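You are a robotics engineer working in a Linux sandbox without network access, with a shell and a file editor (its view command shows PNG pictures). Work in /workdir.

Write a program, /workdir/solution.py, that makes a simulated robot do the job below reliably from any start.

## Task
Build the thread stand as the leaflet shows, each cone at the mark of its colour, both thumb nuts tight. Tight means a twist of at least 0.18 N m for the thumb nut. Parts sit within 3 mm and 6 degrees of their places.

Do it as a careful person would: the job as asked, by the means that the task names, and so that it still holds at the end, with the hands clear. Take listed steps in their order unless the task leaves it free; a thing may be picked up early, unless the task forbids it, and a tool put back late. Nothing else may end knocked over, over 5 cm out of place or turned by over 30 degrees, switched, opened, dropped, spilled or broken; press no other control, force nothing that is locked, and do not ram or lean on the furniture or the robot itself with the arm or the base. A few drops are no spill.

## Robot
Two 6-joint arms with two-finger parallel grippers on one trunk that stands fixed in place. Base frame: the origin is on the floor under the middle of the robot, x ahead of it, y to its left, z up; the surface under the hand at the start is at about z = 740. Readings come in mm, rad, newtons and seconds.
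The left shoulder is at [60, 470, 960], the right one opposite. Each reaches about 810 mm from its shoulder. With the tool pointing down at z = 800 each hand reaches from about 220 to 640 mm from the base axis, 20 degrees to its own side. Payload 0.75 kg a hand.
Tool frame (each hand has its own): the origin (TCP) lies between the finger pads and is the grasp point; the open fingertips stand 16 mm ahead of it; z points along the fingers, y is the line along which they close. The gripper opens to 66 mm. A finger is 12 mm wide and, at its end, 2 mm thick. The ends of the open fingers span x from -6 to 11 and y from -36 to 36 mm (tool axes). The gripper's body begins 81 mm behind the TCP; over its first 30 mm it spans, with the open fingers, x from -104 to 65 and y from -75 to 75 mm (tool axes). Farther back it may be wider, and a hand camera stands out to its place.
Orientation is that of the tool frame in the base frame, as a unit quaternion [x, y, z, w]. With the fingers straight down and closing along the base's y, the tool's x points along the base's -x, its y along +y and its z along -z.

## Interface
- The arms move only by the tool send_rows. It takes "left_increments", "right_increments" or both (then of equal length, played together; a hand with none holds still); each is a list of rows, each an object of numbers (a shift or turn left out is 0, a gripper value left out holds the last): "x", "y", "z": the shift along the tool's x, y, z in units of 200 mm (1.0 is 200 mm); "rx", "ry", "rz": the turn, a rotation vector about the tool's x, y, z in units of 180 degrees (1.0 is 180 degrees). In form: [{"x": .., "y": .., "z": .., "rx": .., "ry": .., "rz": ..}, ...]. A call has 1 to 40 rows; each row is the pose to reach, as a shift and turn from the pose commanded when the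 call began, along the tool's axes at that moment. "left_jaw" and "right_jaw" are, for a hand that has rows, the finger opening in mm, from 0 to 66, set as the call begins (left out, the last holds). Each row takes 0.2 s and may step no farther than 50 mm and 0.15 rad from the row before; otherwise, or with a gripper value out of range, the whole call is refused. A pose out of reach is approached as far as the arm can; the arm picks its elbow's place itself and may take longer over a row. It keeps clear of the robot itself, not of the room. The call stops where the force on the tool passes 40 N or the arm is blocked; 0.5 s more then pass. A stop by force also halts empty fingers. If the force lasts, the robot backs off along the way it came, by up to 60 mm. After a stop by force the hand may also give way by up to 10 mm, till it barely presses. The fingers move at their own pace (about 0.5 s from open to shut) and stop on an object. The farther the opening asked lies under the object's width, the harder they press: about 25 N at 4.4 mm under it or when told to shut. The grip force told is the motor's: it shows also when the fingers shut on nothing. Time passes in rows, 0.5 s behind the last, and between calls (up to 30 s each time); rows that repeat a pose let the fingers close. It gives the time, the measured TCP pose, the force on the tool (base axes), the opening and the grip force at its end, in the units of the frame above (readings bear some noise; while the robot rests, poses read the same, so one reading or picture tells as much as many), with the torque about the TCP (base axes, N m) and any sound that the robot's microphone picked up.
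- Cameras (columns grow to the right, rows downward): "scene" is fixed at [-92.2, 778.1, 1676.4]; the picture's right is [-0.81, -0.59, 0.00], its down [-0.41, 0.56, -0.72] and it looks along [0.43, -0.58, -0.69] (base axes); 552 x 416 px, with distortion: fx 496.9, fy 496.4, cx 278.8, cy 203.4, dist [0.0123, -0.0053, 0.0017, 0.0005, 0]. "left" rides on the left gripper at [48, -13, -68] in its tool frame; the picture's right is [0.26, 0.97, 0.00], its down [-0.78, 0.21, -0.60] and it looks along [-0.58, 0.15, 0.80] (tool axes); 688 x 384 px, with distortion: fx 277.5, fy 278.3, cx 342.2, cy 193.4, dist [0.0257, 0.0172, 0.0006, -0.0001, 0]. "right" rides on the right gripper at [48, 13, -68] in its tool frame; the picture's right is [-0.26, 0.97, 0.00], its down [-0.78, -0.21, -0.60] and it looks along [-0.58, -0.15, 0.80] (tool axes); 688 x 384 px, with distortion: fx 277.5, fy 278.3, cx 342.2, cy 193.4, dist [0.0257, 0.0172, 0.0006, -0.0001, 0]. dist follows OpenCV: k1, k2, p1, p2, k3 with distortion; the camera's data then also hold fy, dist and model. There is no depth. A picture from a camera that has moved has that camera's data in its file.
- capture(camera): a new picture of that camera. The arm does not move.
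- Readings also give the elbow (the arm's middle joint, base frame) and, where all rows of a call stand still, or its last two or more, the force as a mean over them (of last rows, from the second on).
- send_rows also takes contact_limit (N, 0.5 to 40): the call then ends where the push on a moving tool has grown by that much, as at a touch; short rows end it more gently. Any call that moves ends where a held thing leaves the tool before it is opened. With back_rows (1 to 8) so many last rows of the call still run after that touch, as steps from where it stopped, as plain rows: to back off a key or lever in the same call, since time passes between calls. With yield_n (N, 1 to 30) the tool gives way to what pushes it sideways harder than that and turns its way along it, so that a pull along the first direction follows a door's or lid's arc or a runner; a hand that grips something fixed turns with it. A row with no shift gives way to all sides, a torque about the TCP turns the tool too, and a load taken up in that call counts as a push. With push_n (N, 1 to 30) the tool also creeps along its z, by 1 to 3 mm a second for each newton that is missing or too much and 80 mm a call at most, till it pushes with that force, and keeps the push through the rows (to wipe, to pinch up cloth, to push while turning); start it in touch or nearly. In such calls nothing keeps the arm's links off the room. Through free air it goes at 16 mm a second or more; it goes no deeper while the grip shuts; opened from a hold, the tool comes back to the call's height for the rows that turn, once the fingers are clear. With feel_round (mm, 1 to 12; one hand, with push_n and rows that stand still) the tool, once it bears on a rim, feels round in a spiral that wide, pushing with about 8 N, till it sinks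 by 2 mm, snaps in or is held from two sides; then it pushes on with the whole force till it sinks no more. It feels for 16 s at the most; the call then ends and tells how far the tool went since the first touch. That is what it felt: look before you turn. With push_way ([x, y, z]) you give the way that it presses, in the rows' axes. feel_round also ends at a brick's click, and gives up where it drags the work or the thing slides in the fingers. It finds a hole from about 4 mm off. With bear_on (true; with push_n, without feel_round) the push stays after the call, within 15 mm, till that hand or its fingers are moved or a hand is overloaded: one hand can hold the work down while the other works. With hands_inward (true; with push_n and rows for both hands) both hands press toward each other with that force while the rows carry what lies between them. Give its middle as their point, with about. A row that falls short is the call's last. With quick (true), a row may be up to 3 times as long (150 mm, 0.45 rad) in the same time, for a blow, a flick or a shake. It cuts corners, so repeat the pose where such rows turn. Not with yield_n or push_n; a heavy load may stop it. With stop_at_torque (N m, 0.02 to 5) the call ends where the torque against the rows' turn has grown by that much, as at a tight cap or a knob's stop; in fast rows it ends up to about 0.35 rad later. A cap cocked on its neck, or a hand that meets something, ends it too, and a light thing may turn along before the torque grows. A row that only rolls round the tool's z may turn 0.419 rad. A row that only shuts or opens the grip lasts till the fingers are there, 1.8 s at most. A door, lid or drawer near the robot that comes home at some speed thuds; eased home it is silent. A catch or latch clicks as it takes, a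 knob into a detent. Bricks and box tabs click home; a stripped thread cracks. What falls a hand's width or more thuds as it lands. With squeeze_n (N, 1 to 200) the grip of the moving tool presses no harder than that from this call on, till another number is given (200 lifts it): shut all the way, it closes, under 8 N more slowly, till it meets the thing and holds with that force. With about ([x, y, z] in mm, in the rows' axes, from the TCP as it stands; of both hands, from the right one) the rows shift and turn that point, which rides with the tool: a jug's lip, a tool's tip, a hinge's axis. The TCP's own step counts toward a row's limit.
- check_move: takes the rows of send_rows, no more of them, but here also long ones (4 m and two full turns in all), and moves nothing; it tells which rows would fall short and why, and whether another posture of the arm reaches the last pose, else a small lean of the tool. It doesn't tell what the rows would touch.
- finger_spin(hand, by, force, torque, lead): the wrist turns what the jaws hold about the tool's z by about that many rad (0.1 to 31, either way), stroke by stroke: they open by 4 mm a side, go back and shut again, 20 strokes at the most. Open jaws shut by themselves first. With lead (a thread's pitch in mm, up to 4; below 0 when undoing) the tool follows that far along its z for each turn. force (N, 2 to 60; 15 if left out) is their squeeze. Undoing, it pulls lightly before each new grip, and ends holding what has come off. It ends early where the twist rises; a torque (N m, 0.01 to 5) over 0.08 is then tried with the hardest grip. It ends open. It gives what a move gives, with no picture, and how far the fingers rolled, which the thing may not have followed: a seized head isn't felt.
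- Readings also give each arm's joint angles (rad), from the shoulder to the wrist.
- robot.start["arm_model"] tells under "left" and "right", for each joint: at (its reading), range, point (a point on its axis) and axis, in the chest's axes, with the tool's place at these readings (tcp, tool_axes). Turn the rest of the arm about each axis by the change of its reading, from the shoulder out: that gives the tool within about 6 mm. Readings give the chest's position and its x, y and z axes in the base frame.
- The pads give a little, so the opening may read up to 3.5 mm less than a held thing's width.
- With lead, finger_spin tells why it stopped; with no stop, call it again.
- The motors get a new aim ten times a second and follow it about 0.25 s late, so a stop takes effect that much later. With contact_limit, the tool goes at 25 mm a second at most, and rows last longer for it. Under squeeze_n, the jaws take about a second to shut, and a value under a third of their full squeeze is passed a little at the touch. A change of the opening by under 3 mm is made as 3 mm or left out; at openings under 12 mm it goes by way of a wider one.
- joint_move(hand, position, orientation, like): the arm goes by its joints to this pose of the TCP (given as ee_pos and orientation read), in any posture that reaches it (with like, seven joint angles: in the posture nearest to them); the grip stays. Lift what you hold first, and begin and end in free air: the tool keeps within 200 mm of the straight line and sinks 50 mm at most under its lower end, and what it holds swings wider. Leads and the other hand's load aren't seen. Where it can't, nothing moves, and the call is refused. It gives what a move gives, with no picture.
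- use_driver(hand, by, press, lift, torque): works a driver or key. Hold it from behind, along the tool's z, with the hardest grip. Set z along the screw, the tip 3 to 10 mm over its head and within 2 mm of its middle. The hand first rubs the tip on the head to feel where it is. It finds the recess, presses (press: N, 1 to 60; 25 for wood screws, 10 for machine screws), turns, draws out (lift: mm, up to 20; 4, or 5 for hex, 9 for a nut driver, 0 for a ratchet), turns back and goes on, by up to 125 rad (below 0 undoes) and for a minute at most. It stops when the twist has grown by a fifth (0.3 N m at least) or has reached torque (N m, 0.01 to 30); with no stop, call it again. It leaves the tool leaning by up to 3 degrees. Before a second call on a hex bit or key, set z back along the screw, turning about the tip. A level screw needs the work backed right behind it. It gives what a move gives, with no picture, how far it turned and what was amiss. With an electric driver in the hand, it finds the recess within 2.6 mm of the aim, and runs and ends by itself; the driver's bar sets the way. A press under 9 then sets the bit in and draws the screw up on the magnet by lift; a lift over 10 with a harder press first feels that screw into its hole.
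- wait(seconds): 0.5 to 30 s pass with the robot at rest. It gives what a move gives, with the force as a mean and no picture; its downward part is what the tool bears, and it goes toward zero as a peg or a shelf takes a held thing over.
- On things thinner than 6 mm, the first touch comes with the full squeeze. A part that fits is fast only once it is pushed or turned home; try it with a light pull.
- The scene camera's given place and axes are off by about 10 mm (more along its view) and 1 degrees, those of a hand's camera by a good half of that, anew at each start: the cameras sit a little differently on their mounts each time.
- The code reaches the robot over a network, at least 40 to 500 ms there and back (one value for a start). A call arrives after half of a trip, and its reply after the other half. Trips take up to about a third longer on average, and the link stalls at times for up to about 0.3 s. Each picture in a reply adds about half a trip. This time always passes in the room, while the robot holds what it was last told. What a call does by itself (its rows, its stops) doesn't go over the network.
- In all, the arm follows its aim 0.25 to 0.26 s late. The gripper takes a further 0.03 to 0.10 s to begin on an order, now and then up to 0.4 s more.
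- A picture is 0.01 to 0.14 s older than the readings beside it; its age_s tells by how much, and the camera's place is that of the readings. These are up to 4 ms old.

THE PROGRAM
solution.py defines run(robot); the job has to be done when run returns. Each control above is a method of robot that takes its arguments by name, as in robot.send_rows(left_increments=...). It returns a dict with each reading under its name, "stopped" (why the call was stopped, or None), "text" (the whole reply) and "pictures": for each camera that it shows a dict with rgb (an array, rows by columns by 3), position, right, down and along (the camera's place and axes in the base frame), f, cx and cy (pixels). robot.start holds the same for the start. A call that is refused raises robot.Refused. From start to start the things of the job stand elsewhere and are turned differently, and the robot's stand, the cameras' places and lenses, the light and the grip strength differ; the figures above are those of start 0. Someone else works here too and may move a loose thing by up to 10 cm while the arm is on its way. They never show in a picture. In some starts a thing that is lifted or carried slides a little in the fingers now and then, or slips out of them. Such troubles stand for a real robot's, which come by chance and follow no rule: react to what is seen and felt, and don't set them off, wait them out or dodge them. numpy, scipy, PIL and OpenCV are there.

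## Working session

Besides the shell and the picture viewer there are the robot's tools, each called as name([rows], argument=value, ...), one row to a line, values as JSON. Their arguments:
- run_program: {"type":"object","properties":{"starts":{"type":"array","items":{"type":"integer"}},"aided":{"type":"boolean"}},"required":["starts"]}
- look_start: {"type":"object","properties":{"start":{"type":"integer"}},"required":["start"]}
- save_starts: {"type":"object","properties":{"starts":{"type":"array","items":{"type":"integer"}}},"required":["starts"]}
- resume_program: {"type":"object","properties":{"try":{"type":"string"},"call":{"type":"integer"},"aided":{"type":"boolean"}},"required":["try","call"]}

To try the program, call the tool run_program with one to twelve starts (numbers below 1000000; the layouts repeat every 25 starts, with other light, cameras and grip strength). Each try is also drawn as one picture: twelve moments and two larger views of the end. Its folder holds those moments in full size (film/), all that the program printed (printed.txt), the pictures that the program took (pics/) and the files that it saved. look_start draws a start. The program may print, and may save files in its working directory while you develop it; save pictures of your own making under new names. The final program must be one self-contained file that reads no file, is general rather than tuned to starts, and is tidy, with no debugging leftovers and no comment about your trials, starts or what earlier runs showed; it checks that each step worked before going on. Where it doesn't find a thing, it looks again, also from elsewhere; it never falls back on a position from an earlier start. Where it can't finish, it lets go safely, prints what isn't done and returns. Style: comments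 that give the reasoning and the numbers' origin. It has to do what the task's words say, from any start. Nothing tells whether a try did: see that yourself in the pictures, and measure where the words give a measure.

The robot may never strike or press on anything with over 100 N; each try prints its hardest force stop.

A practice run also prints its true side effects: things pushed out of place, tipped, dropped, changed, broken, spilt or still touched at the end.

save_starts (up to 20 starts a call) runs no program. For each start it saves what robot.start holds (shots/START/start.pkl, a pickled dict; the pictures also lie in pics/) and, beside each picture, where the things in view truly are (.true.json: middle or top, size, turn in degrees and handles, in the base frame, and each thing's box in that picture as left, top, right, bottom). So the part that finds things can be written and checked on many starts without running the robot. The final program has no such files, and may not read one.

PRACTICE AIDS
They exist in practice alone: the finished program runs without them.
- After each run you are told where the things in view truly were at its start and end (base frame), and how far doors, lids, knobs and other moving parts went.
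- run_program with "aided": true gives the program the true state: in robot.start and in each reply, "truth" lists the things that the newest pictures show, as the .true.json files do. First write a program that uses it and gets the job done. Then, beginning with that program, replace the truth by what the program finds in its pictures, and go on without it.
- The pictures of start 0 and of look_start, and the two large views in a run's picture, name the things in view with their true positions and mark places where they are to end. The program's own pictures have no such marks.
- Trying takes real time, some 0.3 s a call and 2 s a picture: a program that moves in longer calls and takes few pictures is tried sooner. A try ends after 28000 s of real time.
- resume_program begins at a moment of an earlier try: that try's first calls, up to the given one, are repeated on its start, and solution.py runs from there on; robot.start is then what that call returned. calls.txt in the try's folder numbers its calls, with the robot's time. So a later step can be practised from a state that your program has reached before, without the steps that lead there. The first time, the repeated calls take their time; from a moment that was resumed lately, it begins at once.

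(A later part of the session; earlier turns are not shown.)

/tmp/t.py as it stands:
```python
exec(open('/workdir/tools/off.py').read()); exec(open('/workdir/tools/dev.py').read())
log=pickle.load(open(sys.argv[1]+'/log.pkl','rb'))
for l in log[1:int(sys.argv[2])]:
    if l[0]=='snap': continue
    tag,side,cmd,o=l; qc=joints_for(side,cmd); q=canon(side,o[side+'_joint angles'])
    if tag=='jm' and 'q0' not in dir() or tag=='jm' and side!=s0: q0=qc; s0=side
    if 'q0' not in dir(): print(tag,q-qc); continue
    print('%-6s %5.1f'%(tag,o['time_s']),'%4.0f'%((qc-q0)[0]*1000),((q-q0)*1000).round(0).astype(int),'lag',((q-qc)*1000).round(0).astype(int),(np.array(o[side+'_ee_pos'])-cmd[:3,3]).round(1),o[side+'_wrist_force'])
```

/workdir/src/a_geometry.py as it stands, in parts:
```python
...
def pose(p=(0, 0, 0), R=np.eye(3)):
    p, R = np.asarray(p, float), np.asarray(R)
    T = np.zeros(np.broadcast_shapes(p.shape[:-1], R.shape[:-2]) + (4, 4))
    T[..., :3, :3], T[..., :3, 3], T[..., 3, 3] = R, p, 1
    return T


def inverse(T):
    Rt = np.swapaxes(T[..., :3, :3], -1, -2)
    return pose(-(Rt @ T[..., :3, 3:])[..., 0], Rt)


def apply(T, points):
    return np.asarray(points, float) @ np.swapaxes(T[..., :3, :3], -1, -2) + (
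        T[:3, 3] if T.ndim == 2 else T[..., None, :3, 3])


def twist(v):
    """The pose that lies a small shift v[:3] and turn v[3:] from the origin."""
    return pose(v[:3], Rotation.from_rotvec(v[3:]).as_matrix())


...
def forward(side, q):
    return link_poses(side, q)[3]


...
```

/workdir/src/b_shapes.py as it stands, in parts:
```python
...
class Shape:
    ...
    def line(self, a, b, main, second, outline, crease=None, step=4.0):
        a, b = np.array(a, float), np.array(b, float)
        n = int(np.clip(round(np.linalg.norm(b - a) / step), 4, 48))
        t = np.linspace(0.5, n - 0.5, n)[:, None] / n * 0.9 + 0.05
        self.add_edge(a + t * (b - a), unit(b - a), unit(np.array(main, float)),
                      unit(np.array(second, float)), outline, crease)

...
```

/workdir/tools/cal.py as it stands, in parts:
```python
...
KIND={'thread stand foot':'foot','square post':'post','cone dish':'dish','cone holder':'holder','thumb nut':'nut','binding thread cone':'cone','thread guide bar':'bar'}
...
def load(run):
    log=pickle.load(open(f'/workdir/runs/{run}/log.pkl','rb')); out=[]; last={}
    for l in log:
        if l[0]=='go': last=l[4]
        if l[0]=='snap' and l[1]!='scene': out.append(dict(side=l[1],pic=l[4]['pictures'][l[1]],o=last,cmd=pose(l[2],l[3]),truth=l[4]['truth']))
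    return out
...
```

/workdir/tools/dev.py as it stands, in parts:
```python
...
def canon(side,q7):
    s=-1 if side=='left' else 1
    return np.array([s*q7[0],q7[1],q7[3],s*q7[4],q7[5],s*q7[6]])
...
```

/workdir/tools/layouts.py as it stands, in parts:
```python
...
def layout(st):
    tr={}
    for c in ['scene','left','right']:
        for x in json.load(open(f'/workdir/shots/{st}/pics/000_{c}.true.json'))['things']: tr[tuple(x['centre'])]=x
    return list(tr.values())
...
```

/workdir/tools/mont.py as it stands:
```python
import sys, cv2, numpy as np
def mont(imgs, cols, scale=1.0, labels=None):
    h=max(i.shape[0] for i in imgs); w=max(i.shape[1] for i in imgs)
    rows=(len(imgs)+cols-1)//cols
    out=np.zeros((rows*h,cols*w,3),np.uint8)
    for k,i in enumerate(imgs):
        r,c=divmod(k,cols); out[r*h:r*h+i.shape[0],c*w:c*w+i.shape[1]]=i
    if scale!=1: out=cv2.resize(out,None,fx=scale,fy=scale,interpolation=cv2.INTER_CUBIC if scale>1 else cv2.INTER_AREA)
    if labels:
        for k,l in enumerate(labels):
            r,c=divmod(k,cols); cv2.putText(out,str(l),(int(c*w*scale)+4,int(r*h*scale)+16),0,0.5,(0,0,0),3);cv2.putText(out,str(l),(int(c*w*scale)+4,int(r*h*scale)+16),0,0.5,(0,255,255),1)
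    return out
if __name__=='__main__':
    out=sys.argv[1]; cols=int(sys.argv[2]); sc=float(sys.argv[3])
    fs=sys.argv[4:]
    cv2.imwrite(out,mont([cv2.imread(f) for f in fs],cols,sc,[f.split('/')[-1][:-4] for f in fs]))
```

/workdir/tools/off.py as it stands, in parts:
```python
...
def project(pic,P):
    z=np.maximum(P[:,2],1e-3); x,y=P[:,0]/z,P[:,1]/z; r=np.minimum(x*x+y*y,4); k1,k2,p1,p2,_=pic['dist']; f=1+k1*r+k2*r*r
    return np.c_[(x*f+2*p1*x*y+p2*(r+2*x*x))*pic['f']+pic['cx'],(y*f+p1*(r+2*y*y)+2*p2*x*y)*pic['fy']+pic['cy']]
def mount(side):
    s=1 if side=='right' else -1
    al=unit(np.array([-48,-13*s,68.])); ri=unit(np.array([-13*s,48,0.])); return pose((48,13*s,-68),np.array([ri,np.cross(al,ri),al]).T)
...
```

```bash
cd /workdir && python3 /tmp/t.py runs/007_start8 80
```

```text
zero [ 0.  0. -0.  0.  0.  0.]
wait [ 0.  0. -0.  0.  0.  0.]
jm       4.9    0 [ -2  42 -11  -2  15  -4] lag [ -2  42 -11  -2  15  -4] [ -0.2  -1.8 -16.9] [3.2, -2.3, 1.1]
wait     6.2    0 [ 0 39 -4 -3  8  3] lag [ 0 39 -4 -3  8  3] [  0.   -0.9 -17.6] [3.6, -3.3, 0.8]
wait     7.9    0 [ 0 39 -2 -3  8  3] lag [ 0 39 -2 -3  8  3] [ -0.1  -0.7 -17.6] [2.2, -2.7, 0.4]
wait    10.7    0 [ 0 37 -2 -3  6  3] lag [ 0 37 -2 -3  6  3] [ -0.2  -0.4 -17.5] [2.3, -3.4, 0.1]
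step    11.6    4 [ 3 37  3 -2  8  6] lag [-1 33 -1 -6  4  2] [ -0.8  -1.2 -15.4] [0.9, -0.6, -1.4]
step    12.5    8 [ 5 37  9  9  9  6] lag [-3 29  1  1  1 -2] [ -0.7  -1.3 -13.9] [2.0, -2.7, 1.2]
step    13.4   12 [ 8 37  9 11 11 10] lag [-4 25 -3 -1 -1 -2] [ -0.1  -2.7 -10.3] [1.8, -2.6, 0.4]
step    14.4   16 [13 37 12 12 13 13] lag [-3 21 -4 -4 -3 -3] [ 0.4 -2.7 -8.2] [0.5, -2.1, 1.2]
step    15.3   20 [15 37 16 17 18 13] lag [-5 17 -4 -3 -2 -7] [-0.4 -2.8 -6.5] [1.5, -1.3, -0.3]
step    16.4   24 [17 37 23 24 22 13] lag [ -7  13  -1   0  -2 -11] [-1.2 -3.1 -5.2] [0.9, -1.8, 0.9]
step    17.3   28 [24 37 28 26 23 29] lag [-4  9  0 -2 -5  1] [-1.1 -2.6 -4.1] [1.9, -2.6, 1.4]
step    18.3   32 [27 37 30 33 34 34] lag [-5  5 -2  1  2  2] [-1.  -1.3 -1.6] [-0.1, 0.8, 1.0]
wait    19.5   32 [27 37 30 33 34 31] lag [-5  5 -2  1  2 -1] [-1.1 -1.1 -1.9] [-0.4, -0.2, 0.3]
wait    21.3   32 [27 39 31 33 36 31] lag [-5  7 -1  1  4 -1] [-1.2 -1.  -2.7] [-1.3, 0.7, 0.8]
wait    24.1   32 [27 39 31 33 36 31] lag [-5  7 -1  1  4 -1] [-1.3 -0.7 -3.1] [-0.6, 0.2, 0.2]
step    25.0   28 [29 39 31 31 36 31] lag [ 1 11  3  3  8  3] [-1.2  2.2 -6.5] [-1.9, 1.9, -1.5]
step    26.0   24 [27 39 31 26 32 31] lag [ 3 15  7  2  8  7] [-0.9  3.8 -9.5] [0.7, -0.6, 0.4]
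step    26.9   20 [26 39 31 19 27 31] lag [ 6 19 11 -1  7 11] [ -1.7   4.2 -12.6] [0.3, 0.2, -1.2]
step    27.9   16 [22 39 28 14 27 22] lag [ 6 23 12 -2 11  6] [ -1.6   5.3 -14.8] [-0.7, 1.4, -1.2]
step    28.8   12 [17 39 26 14 22 17] lag [ 5 27 14  2 10  5] [ -2.    5.3 -17.2] [-1.2, 0.5, -1.7]
step    29.7    8 [13 37 19  5 18 13] lag [ 5 29 11 -3 10  5] [ -1.8   4.5 -18.4] [-0.7, -1.0, -1.1]
step    30.7    4 [10 37 12  4 15 10] lag [ 6 33  8  0 11  6] [ -0.5   4.3 -19.1] [-0.5, 0.2, -2.6]
step    31.7    0 [ 5 37 12  4  9  3] lag [ 5 37 12  4  9  3] [ -1.    4.4 -21.8] [-0.1, -0.2, -1.4]
step    32.6   -4 [ 0 35  5 -5  4 -1] lag [ 4 39  9 -1  8  3] [ -0.8   2.8 -22. ] [0.4, 0.0, -1.4]
step    33.6   -8 [-4 34 -4 -7  3 -4] lag [ 4 42  4  1 11  4] [  0.1   2.7 -22.1] [-0.6, 0.8, -1.4]
step    34.7  -12 [-11  29  -5  -9  -8 -11] lag [ 1 41  7  3  4  1] [  0.4   1.7 -21.9] [1.7, -0.8, 0.4]
step    35.8  -16 [-11  23  -5 -17 -10 -11] lag [ 5 39 11 -1  6  5] [  0.1   3.2 -23. ] [0.1, 0.3, -1.8]
step    36.7  -20 [-16  23 -16 -17 -10 -18] lag [ 4 43  4  3 10  2] [  0.9   2.1 -22.8] [-0.3, -0.4, -1.2]
step    37.6  -24 [-18  18 -16 -26 -15 -18] lag [ 6 42  8 -2  9  6] [  0.9   2.6 -22.8] [0.7, 0.0, -1.6]
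step    38.6  -28 [-27  15 -23 -24 -17 -27] lag [ 1 43  5  4 11  1] [  0.1   1.6 -23.3] [0.8, 0.4, -1.2]
step    39.5  -32 [-28   8 -23 -33 -25 -29] lag [ 4 40  9 -1  7  3] [  0.7   2.  -22.8] [0.1, 0.1, -0.5]
wait    40.8  -32 [-28   8 -25 -33 -25 -29] lag [ 4 40  7 -1  7  3] [  0.9   1.6 -22.3] [1.0, -0.6, -1.3]
wait    42.5  -32 [-28   6 -25 -33 -25 -29] lag [ 4 38  7 -1  7  3] [  0.9   1.3 -21.3] [1.0, -0.6, -0.5]
wait    45.2  -32 [-28   6 -26 -33 -27 -29] lag [ 4 38  6 -1  5  3] [  1.    0.9 -20.5] [0.3, -0.9, -0.2]
step    46.2  -28 [-28   6 -26 -33 -27 -29] lag [ 0 34  2 -5  1 -1] [  0.4  -1.8 -16.4] [0.6, -1.2, -0.1]
step    47.1  -24 [-25   6 -26 -31 -25 -25] lag [-1 30 -2 -7 -1 -1] [  0.6  -3.2 -12.3] [2.1, -2.0, 0.2]
step    48.0  -20 [-23   4 -26 -24 -15 -24] lag [-3 24 -6 -4  5 -4] [-0.  -2.7 -9.7] [0.0, -0.3, -0.5]
step    49.0  -16 [-20   4 -25 -21 -13 -22] lag [-4 20 -9 -5  3 -6] [-0.1 -3.6 -7. ] [2.2, -2.3, 0.8]
step    49.9  -12 [-13   6 -18 -17 -10 -17] lag [-1 18 -6 -5  2 -5] [ 0.4 -2.5 -5.9] [0.9, 0.1, 1.0]
step    50.8   -8 [ -7   6 -16 -16  -6  -1] lag [ 1 14 -8 -8  2  7] [ 1.  -2.  -3.6] [1.4, -1.2, 1.1]
step    51.8   -4 [-6  6 -7 -9 -6  1] lag [-2 10 -3 -5 -2  5] [-0.1 -2.8 -2.9] [1.4, -0.3, 1.6]
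step    52.8    0 [-6  8 -4 -2 -3  1] lag [-6  8 -4 -2 -3  1] [-0.7 -3.5 -2.4] [0.7, -0.6, 1.2]
step    53.7    4 [ 3 11  2 -2 -1 10] lag [-1  7 -2 -6 -5  6] [ 0.2 -2.5 -1.9] [0.3, -0.8, 1.5]
step    54.6    8 [ 5 15  9  5  3 11] lag [-3  7  1 -3 -5  3] [-0.2 -1.8 -2.7] [0.5, -0.2, 0.6]
step    55.7   12 [ 6 22 10 14  6  8] lag [-6 10 -2  2 -6 -4] [-0.2 -2.8 -2.9] [0.2, -0.1, 0.0]
step    56.6   16 [12 22 14 16 13 13] lag [-4  6 -2  0 -3 -3] [-0.3 -2.5 -1.4] [0.6, -1.2, 1.3]
step    57.5   12 [12 22 14 14 13 13] lag [ 0 10  2  2  1  1] [-0.1  0.7 -5.3] [-1.0, 0.4, 0.4]
step    58.5    8 [12 22 14 12 15 13] lag [ 4 14  6  4  7  5] [-0.6  3.4 -8.8] [-1.5, 1.3, -0.2]
step    59.4    4 [ 6 22 12  9 15 10] lag [ 2 18  8  5 11  6] [ -1.5   4.3 -11.9] [-2.1, 1.7, -0.7]
step    60.3    0 [ 6 22  5 -2 13 10] lag [ 6 22  5 -2 13 10] [ -0.7   3.6 -13.1] [-2.2, 1.9, -0.8]
away    61.4   71 [ 68  23 -75 -26 100  78] lag [-3 31 15  0  0  2] [ -2.1  -0.2 -19.8] [-0.4, 0.6, -1.2]
back    62.6   -0 [ 1 22 -5 -3 11  3] lag [ 1 22 -5 -3 11  3] [ 0.2  0.4 -8.7] [1.9, -1.6, 0.8]
wait    64.3   -0 [ 1 22 -2 -2  8  1] lag [ 1 22 -2 -2  8  1] [-0.3  0.4 -9.6] [1.9, -0.8, 0.4]
dither  68.1    0 [ 3 27  5  0 -1  1] lag [ 3 27  5  0 -1  1] [  0.9   1.  -14. ] [0.5, 0.3, 0.5]
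wait    69.8    0 [ 3 27  5  0 -1  1] lag [ 3 27  5  0 -1  1] [  0.9   0.8 -13.8] [0.3, 0.2, 0.0]
away    71.0  -71 [-72  34  61  30 -88 -85] lag [-1 10 -9  1  6 -2] [ 0.7 -1.1 -1.5] [0.3, -1.0, 1.6]
back    72.1   -0 [-6 37  9  5 -3 -4] lag [-6 37  9  5 -3 -4] [ -1.5  -0.6 -19.9] [0.4, 0.9, -1.2]
wait    73.9   -0 [-4 35  5  5 -1 -4] lag [-4 35  5  5 -1 -4] [ -0.9  -0.7 -18.6] [-1.2, -0.2, -1.0]
dither  77.6    0 [ 1 22  0  2  6  4] lag [ 1 22  0  2  6  4] [  0.3   1.1 -10.7] [0.5, -0.3, -0.3]
wait    79.3    0 [ 1 22  0  2  6  4] lag [ 1 22  0  2  6  4] [  0.3   0.9 -10.4] [0.4, 1.0, -0.5]
down    82.7   -0 [  -2   65  122    2 -179    3] lag [-2  8 -8  4  8  0] [-0.1 -0.8 -2.1] [0.9, -0.3, 1.4]
down    83.6   -0 [  -2   70  129    2 -188    4] lag [-2  8 -8  5 11  0] [-0.1 -0.6 -1.5] [1.3, -0.4, 1.6]
down    84.7   -0 [  -2   74  134    2 -198    4] lag [ -2   7 -10   5  13   0] [-0.3 -0.7 -0.8] [0.1, -1.3, 2.1]
down    85.7   -0 [  -2   79  140    2 -210    4] lag [ -2   6 -11   5  14   0] [ 0.1 -1.2 -0.3] [0.3, -0.6, 2.1]
down    86.6    0 [  -2   84  150    2 -226    4] lag [-2  6 -8  5 10  0] [-0.2 -0.6 -1.3] [0.4, 0.5, 1.6]
down    87.6    0 [  -2   93  157    0 -240    4] lag [-2  9 -7  3  8 -1] [-0.1 -0.8 -2. ] [1.2, -1.0, 1.2]
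up      91.7    0 [ 0 42 10  4 -3  3] lag [ 0 42 10  4 -3  3] [ -0.5   1.2 -23.6] [-1.6, 0.5, -3.1]
jm      93.0  -94 [ -91  -99 -147   35  292  -95] lag [ 3 36 15  0 -5  6] [  2.8  -1.5 -20.6] [0.2, -0.2, -2.9]
wait    94.7  -94 [ -93 -101 -150   35  297  -95] lag [ 1 34 12  0  0  6] [  2.1  -1.3 -19.3] [-0.5, 0.0, -2.4]
jm      95.9    0 [-4  4 -5  5 11 -1] lag [-4  4 -5  5 11 -1] [-1.1 -0.6 -0.7] [0.5, -0.3, 1.1]
wait    97.7    0 [-4  6 -4  5  8 -1] lag [-4  6 -4  5  8 -1] [-1.1 -0.3 -2.2] [-0.1, -0.4, 1.2]
rows    99.2  -94 [ -88  -97 -150   30  292  -92] lag [ 6 38 12 -5 -5  9] [  4.   -1.7 -20. ] [0.1, 0.1, -1.0]
wait   101.0  -94 [ -88  -99 -154   30  296  -92] lag [ 6 36  8 -5 -1  9] [  3.8  -1.4 -18.9] [0.8, -0.5, -1.7]
jm     102.3    0 [ 2 33 -4 -2  2  9] lag [ 2 33 -4 -2  2  9] [  0.9   1.5 -10.5] [3.2, 1.9, 1.2]
wait   103.6    0 [ 2 33 -1 -2  1  7] lag [ 2 33 -1 -2  1  7] [  0.5   1.  -11. ] [2.6, 3.2, 1.0]
wait   105.3    0 [ 2 31  1  0  1  7] lag [ 2 31  1  0  1  7] [  0.4   1.  -11.1] [2.6, 2.3, 0.6]
wait   108.0    0 [ 2 29  3  0 -1  7] lag [ 2 29  3  0 -1  7] [  0.2   0.7 -11.1] [2.1, 2.5, -0.6]
```

```bash
cd /workdir && cat > /tmp/t.py <<'EOF'
exec(open('/workdir/tools/off.py').read()); exec(open('/workdir/tools/dev.py').read())
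log=pickle.load(open('runs/007_start0/log.pkl','rb'))
S=[l for l in log if l[0]=='snap']
print([(i,l[1]) for i,l in enumerate(S)])
ims=[l[4]['pictures'][l[1]]['rgb'][::-1,::-1,::-1] for l in S]
cv2.imwrite('v/a.png',mont([ims[i] for i in(0,1,2,3,4,7)],2,1.4,list('012347')))
EOF
python3 /tmp/t.py
```

```text
[(0, 'right'), (1, 'right'), (2, 'right'), (3, 'right'), (4, 'right'), (5, 'right'), (6, 'left'), (7, 'right'), (8, 'left'), (9, 'right'), (10, 'left'), (11, 'right'), (12, 'left'), (13, 'right')]
```

View /workdir/v/a.png

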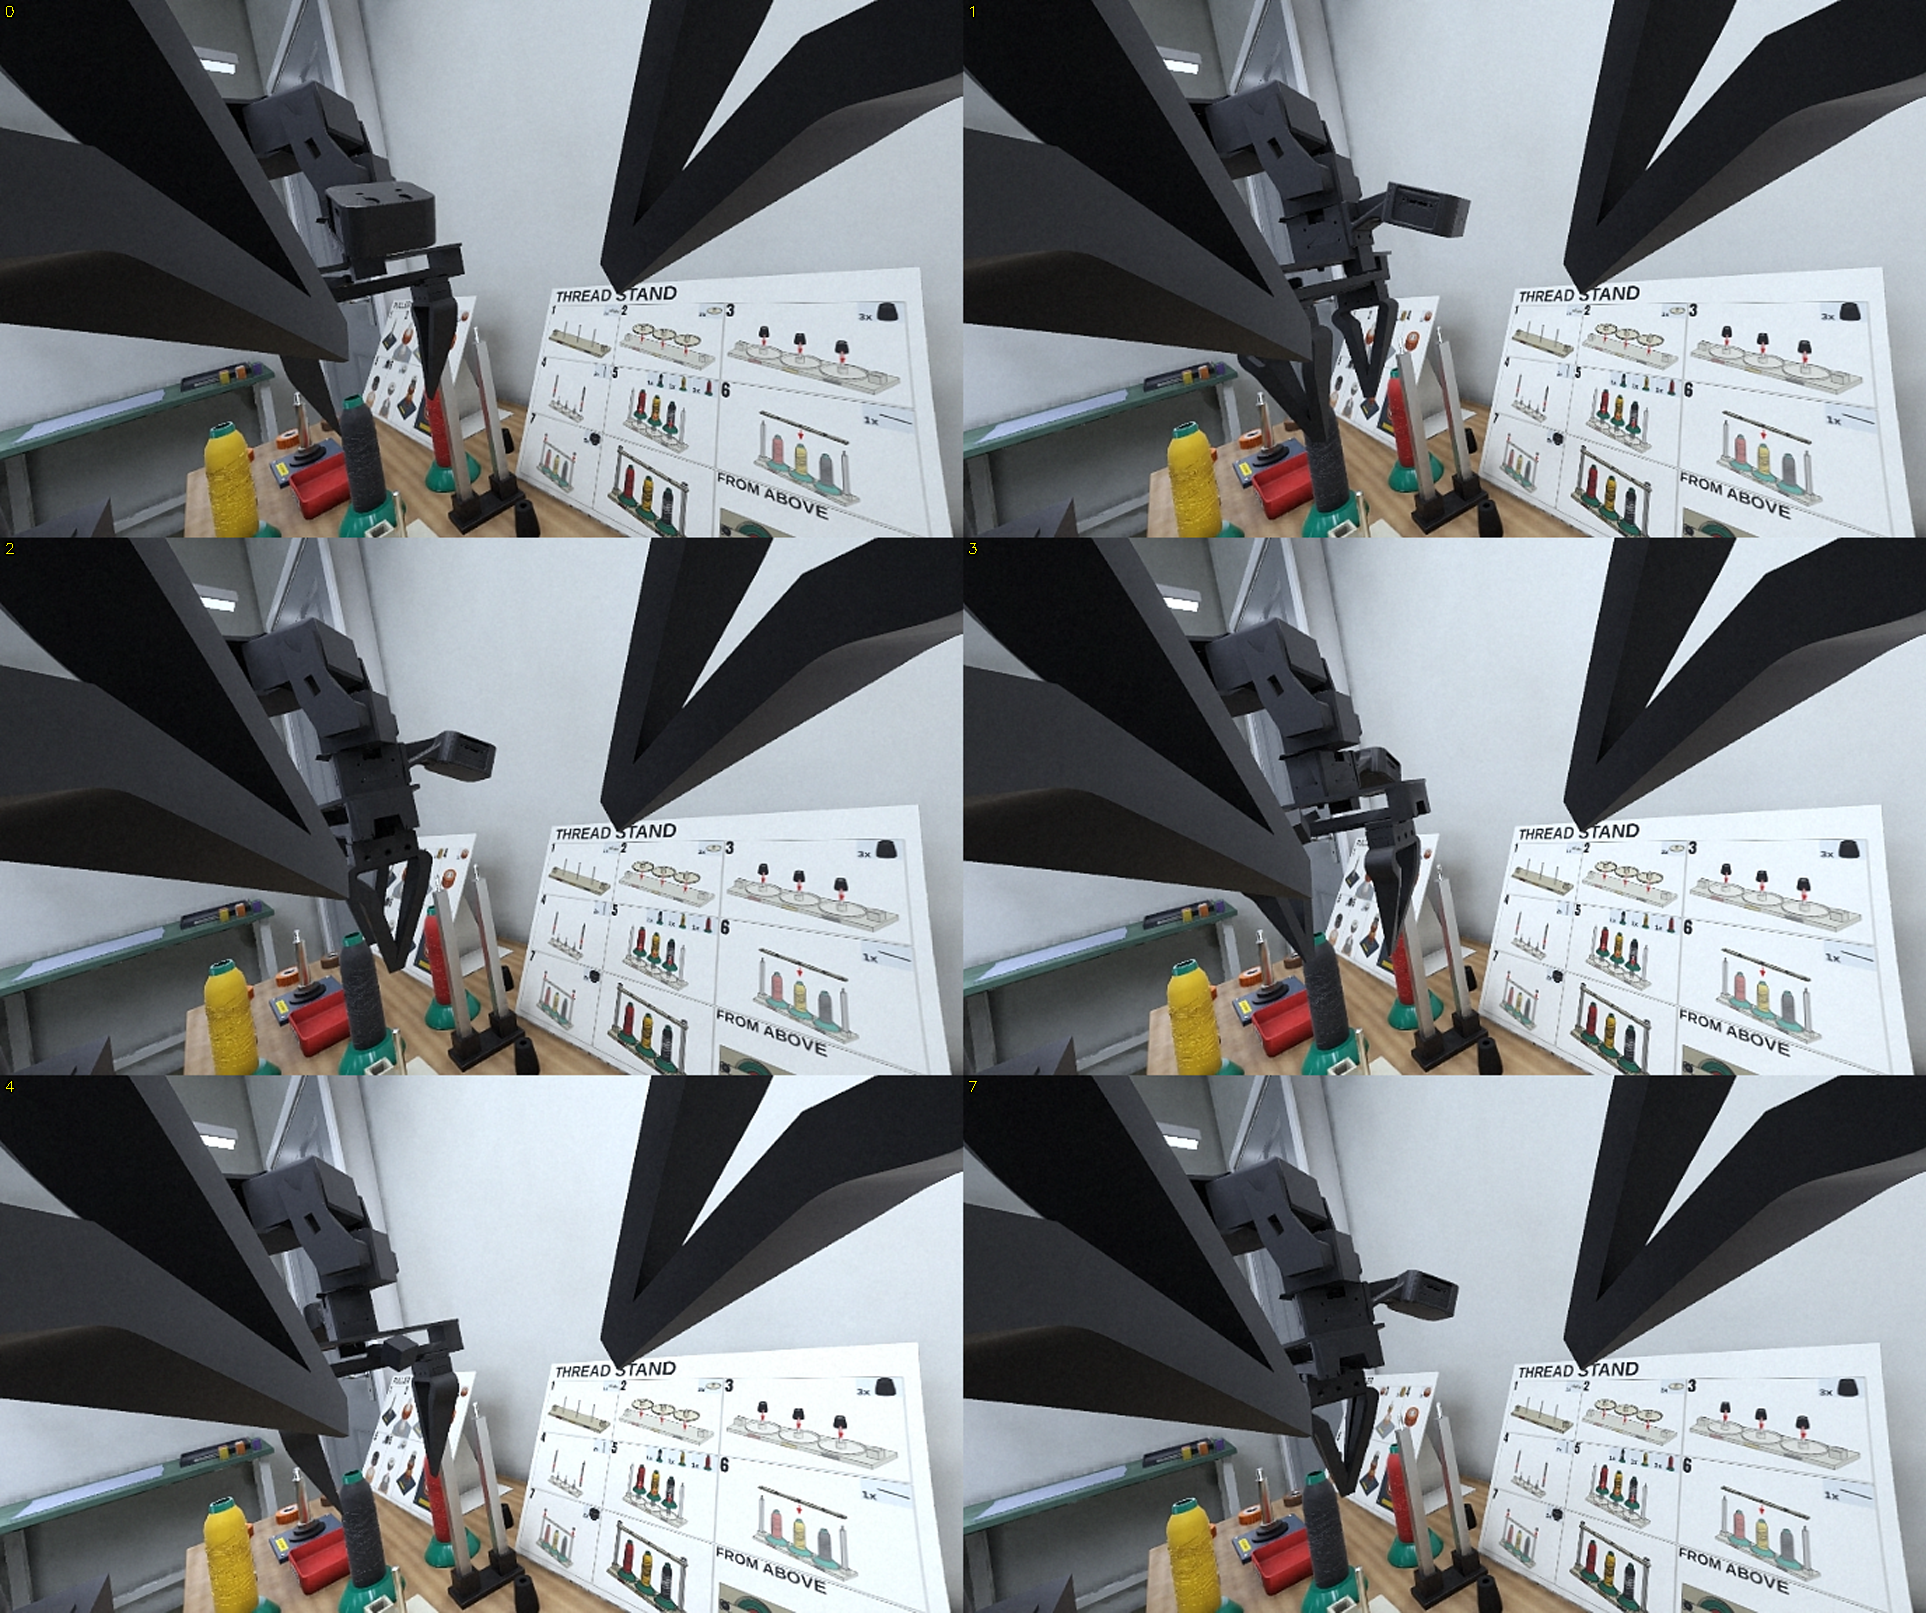

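```bash
cd /workdir && cat > tools/boxes.py <<'EOF'
exec(open('/workdir/tools/off.py').read()); exec(open('/workdir/tools/dev.py').read())
log=pickle.load(open('runs/007_start0/log.pkl','rb'))
S=[l for l in log if l[0]=='snap']
cal={'left':([-7.3,-9.4,9.2,23.7,-43.9,-42],[-6.9,-3.4,-.1],[-1.1,0,1,.0019,0,0]),'right':([8.7,-2.3,5,-26.3,-14.5,-23],[-2.6,2.1,-1.8],[-.9,.2,-.8,-.0099,0,0])}
def true(side,o): c=cal[side]; return pose(c[1])@forward(side,canon(side,o[side+'_joint angles'])+np.array(c[0])/1000)@twist(np.array(c[2]))
M=twist(np.array([4.02,-.1,.68,-.0044,.0026,.0016]))@mount('right')
def boxes(g): return [(-28,24,-56,56,-106,-80),(-24,24,-24,24,-150,-106),(-26,26,-30,30,-215,-150),(-104,-56,-22,22,-135,-88),(43,66,-27,-3,-90,-64),(-26,22,g+5,g+30,-80,-50),(-26,22,-g-30,-g-5,-80,-50)]
ims=[]
for i in(0,1,2,3,4,7):
    l=S[i]; pic=l[4]['pictures']['right']; T=inverse(true('right',l[3])@M)@true('left',l[3]); k=3.2
    im=cv2.resize((255*(pic['rgb'][:,:,::-1]/255.)**.5).astype(np.uint8),None,fx=k,fy=k,interpolation=cv2.INTER_CUBIC)
    for n,b in enumerate(boxes(l[3]['left_finger_gap']/2)):
        C=np.array([(x,y,z) for x in b[:2] for y in b[2:4] for z in b[4:]]); uv=(project(pic,apply(T,C))+.5)*k
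        for a in range(8):
            for d in(1,2,4):
                if not a&d: cv2.line(im,tuple(uv[a].astype(int)),tuple(uv[a+d].astype(int)),[(0,0,255),(0,255,0),(255,0,0),(0,255,255),(255,0,255),(255,255,0),(255,255,0)][n],1)
    ims.append(im[::-1,::-1][150:1100,500:1200])
cv2.imwrite('v/a.png',mont(ims,3,1))
EOF
python3 tools/boxes.py
```

```text
(no output)
```

View /workdir/v/a.png

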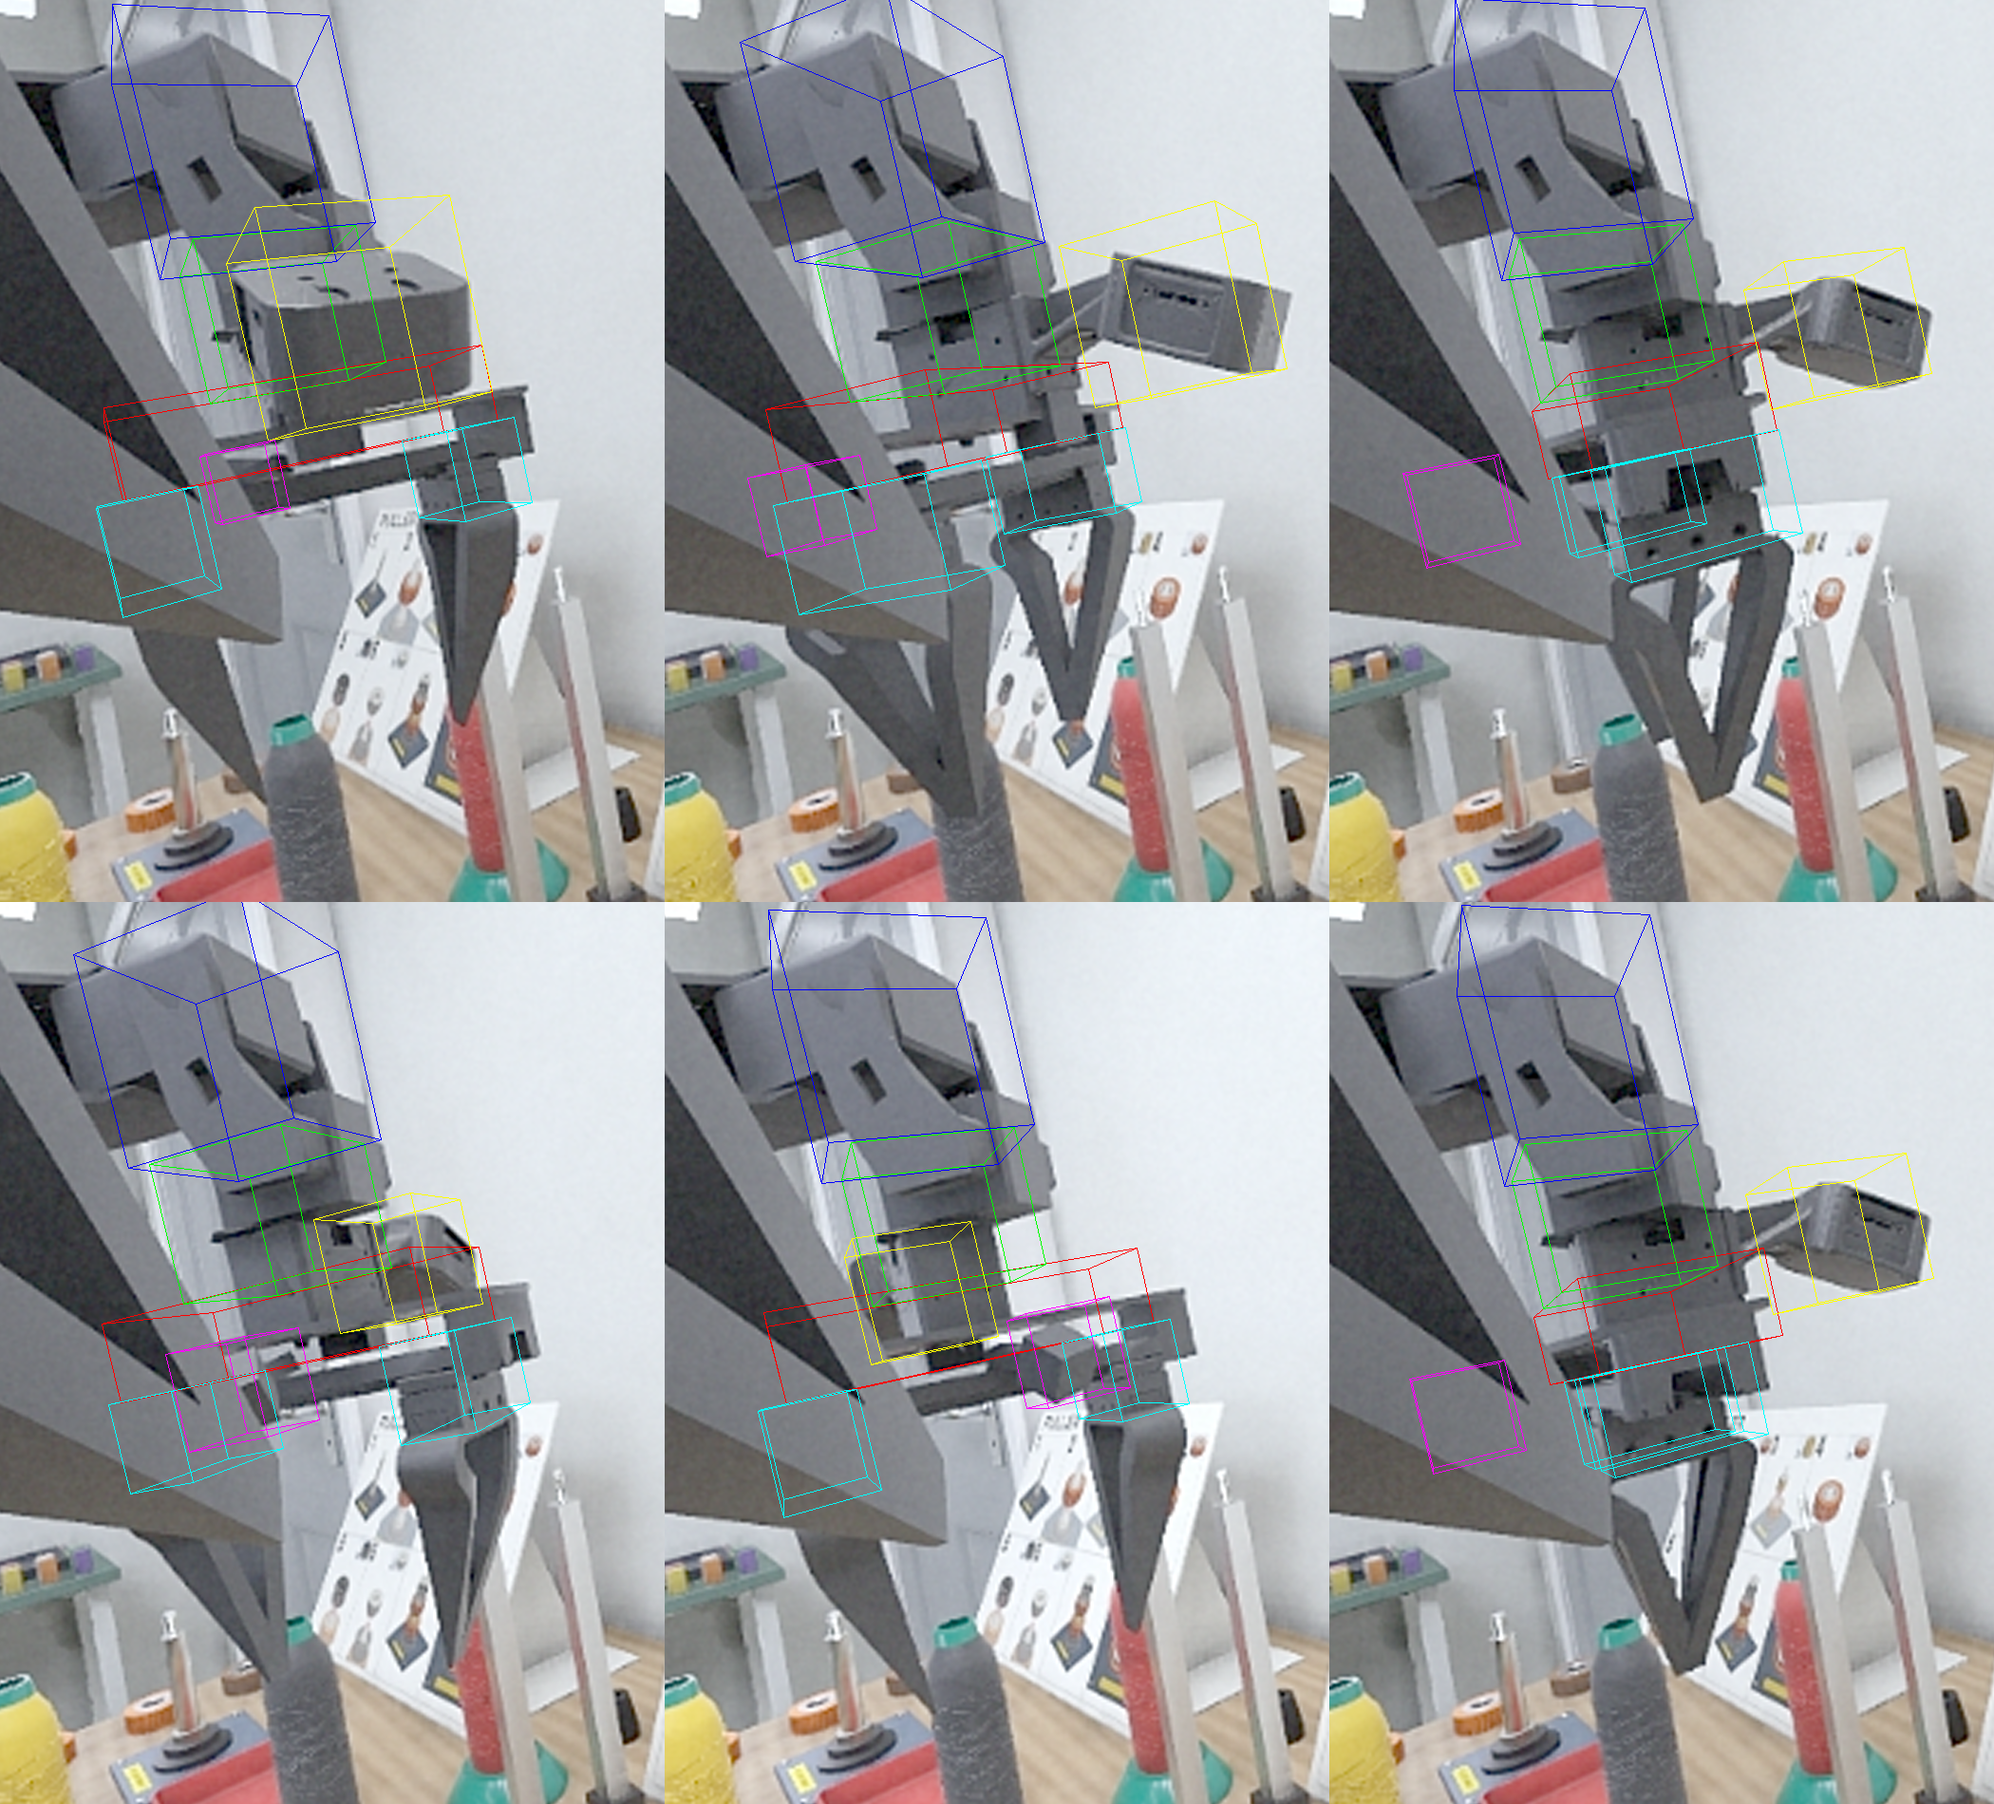

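```bash
cd /workdir && cat > /tmp/t.py <<'EOF'
exec(open('/workdir/tools/layouts.py').read().split("if __name__=='__main__':\n    ims")[0])
seen={}
for st in range(20):
    for t in layout(st):
        if t['name'] not in KIND: seen.setdefault(t['name'],[]).append((t['centre'],t['size'],t['yaw']))
log=pickle.load(open('runs/007_start8/log.pkl','rb'))
for l in log[1:]:
    for t in l[-1].get('truth',[]):
        if t['name'] not in KIND and (t['centre'],t['size'],t['yaw']) not in seen.setdefault(t['name'],[]): seen[t['name']].append((t['centre'],t['size'],t['yaw']))
for k,v in seen.items(): print(k,v[:6])
print(pickle.load(open('v/D.pkl','rb')))
# closest views of studs / sockets
out=[]
for r in ['005_start0','005_start2','005_start5','004_start0']:
    ss,things=pickle.load(open(f'/workdir/v/{r}b.pkl','rb'))
    for s in ss:
        if 'cov' not in s: continue
        I=inverse(s['true']@s['M'])
        for k,T in things:
            for nm,p,sz in {'post':[('stud',(0,0,222),22),('rack',(0,0,10),50)],'foot':[('sock',(0,187,30),28),('sock',(0,-187,30),28),('spin',(0,0,108),14)],'nut':[('nut',(0,0,10),22)],'dish':[('dish',(0,0,8),62)],'holder':[('holder',(0,0,17),26)],'cone':[('cone',(0,0,150),36)],'bar':[('bar',(0,187,4),22),('bar',(0,-187,4),22)]}.get(k,[]):
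                c=apply(I@T,[p]); uv=project(s['pic'],c)[0]; w=sz*277/c[0,2]
                if c[0,2]>30 and w<uv[0]<688-w and w<uv[1]<384-w:
                    im=s['pic']['rgb'][int(uv[1]-w):int(uv[1]+w),int(uv[0]-w):int(uv[0]+w)][::-1,::-1,::-1]
                    if im.size and im.mean()>70: out.append((nm,-w,len(out),im))
ims=[]
for nm in('stud','rack','sock','spin','nut','dish','holder','cone','bar'):
    ims+=[cv2.resize(x[3],(300,300),interpolation=cv2.INTER_CUBIC) for x in sorted(o for o in out if o[0]==nm)[:4]]
cv2.imwrite('v/a.png',mont(ims,6))
EOF
python3 /tmp/t.py
```

```text
toothed pulley [([320.0, 645.0, 750.0], [45.0, 45.0, 21.0], -90.0), ([320.0, 645.0, 750.0], [45.0, 45.0, 21.0], -90.0), ([320.0, 695.0, 750.0], [45.0, 45.0, 21.0], -90.0), ([320.0, 645.0, 750.0], [45.0, 45.0, 21.0], -90.0), ([320.0, 645.0, 750.0], [45.0, 45.0, 21.0], -90.0), ([320.0, 745.0, 750.0], [45.0, 45.0, 21.0], -90.0)]
chain divider [([430.0, -340.0, 755.0], [18.0, 12.0, 29.0], -88.0), ([370.0, -340.0, 755.0], [18.0, 12.0, 29.0], -85.0), ([370.0, -290.0, 755.0], [18.0, 12.0, 29.0], -85.0), ([370.0, -290.0, 755.0], [18.0, 12.0, 29.0], -85.0), ([370.0, -390.0, 755.0], [18.0, 12.0, 29.0], -85.0)]
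bar rest [([310.0, 135.0, 747.0], [172.0, 48.0, 14.0], -82.0), ([317.0, 59.0, 747.0], [172.0, 48.0, 14.0], -95.0), ([318.0, 137.0, 747.0], [172.0, 48.0, 14.0], -90.0), ([304.0, 57.0, 747.0], [172.0, 48.0, 14.0], -86.0), ([300.0, 91.0, 747.0], [172.0, 48.0, 14.0], -87.0), ([297.0, 156.0, 747.0], [172.0, 48.0, 14.0], -92.0)]
{'f_top': np.float64(14.26270079974606), 'f_bot': np.float64(4.360609272868815), 'f_hx': np.float64(57.829109490656506), 'f_hy': np.float64(204.7028166790195), 'sp': np.float64(109.97408415182953), 'sp_r': np.float64(3.9456438302601433), 'sp_top': 115.0, 'sp_tip': 2.3, 'so': np.float64(186.88403203642935), 'so_h': np.float64(13.0), 'so_top': np.float64(38.8139212120212), 'so_in': np.float64(9.569017562058304), 'so_ch': 2.5, 'mk': np.float64(22.028296891487688), 'd_r': np.float64(53.64107890440838), 'd_rim': np.float64(7.868762967784219), 'd_hub': np.float64(10.515534399887466), 'd_top': np.float64(20.011209977304382), 'd_hole': np.float64(4.261159600991571), 'd_floor': 3.0, 'd_rb': 52.0, 'h_r': np.float64(14.017245499256019), 'h_cyl': 12.0, 'h_rt': np.float64(10.753032643478845), 'h_top': np.float64(33.61474055439903), 'h_hole': np.float64(3.8551538160209686), 'n_r': np.float64(13.728696713245618), 'n_top': np.float64(18.16919844360569), 'n_low': np.float64(5.974620714801205), 'n_col': np.float64(8.084158629304037), 'n_hole': np.float64(2.883228208406586), 'p_h': np.float64(8.030091505952155), 'p_sh': np.float64(214.87603087200955), 'p_top': 237.0, 'p_r': np.float64(2.0937182253818967), 'c_r': np.float64(45.97904646108042), 'c_z0': np.float64(0.33002934291310776), 'c_z1': 32.0, 'c_r1': np.float64(25.444874492460862), 'c_t': np.float64(23.336140435689593), 'c_t1': np.float64(23.42744028548267), 'c_z2': 135.0, 'c_z3': 158.0, 'c_r3': 14.0, 'c_r4': np.float64(13.035180514317789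), 'c_top': np.float64(169.36268631848202), 'c_hole': np.float64(10.273041273215679), 'b_hx': np.float64(11.963352442060446), 'b_hy': np.float64(201.8179614366655), 'b_t': np.float64(7.721341607476946), 'b_hole': np.float64(3.4126894398614116), 'b_so': np.float64(186.78246274627156), 'b_eye': np.float64(110.01783392898616), 'b_er': np.float64(1.9644836930070757), 'g_xa': 10.6, 'g_xb': 0.7, 'g_z': 16.0, 'g_y0': 0.0, 'g_t': 1.9, 'g_xc': -19.9, 'g_yc': 5.55, 'g_xd': 16.7, 'g_yd': 15.9}
```

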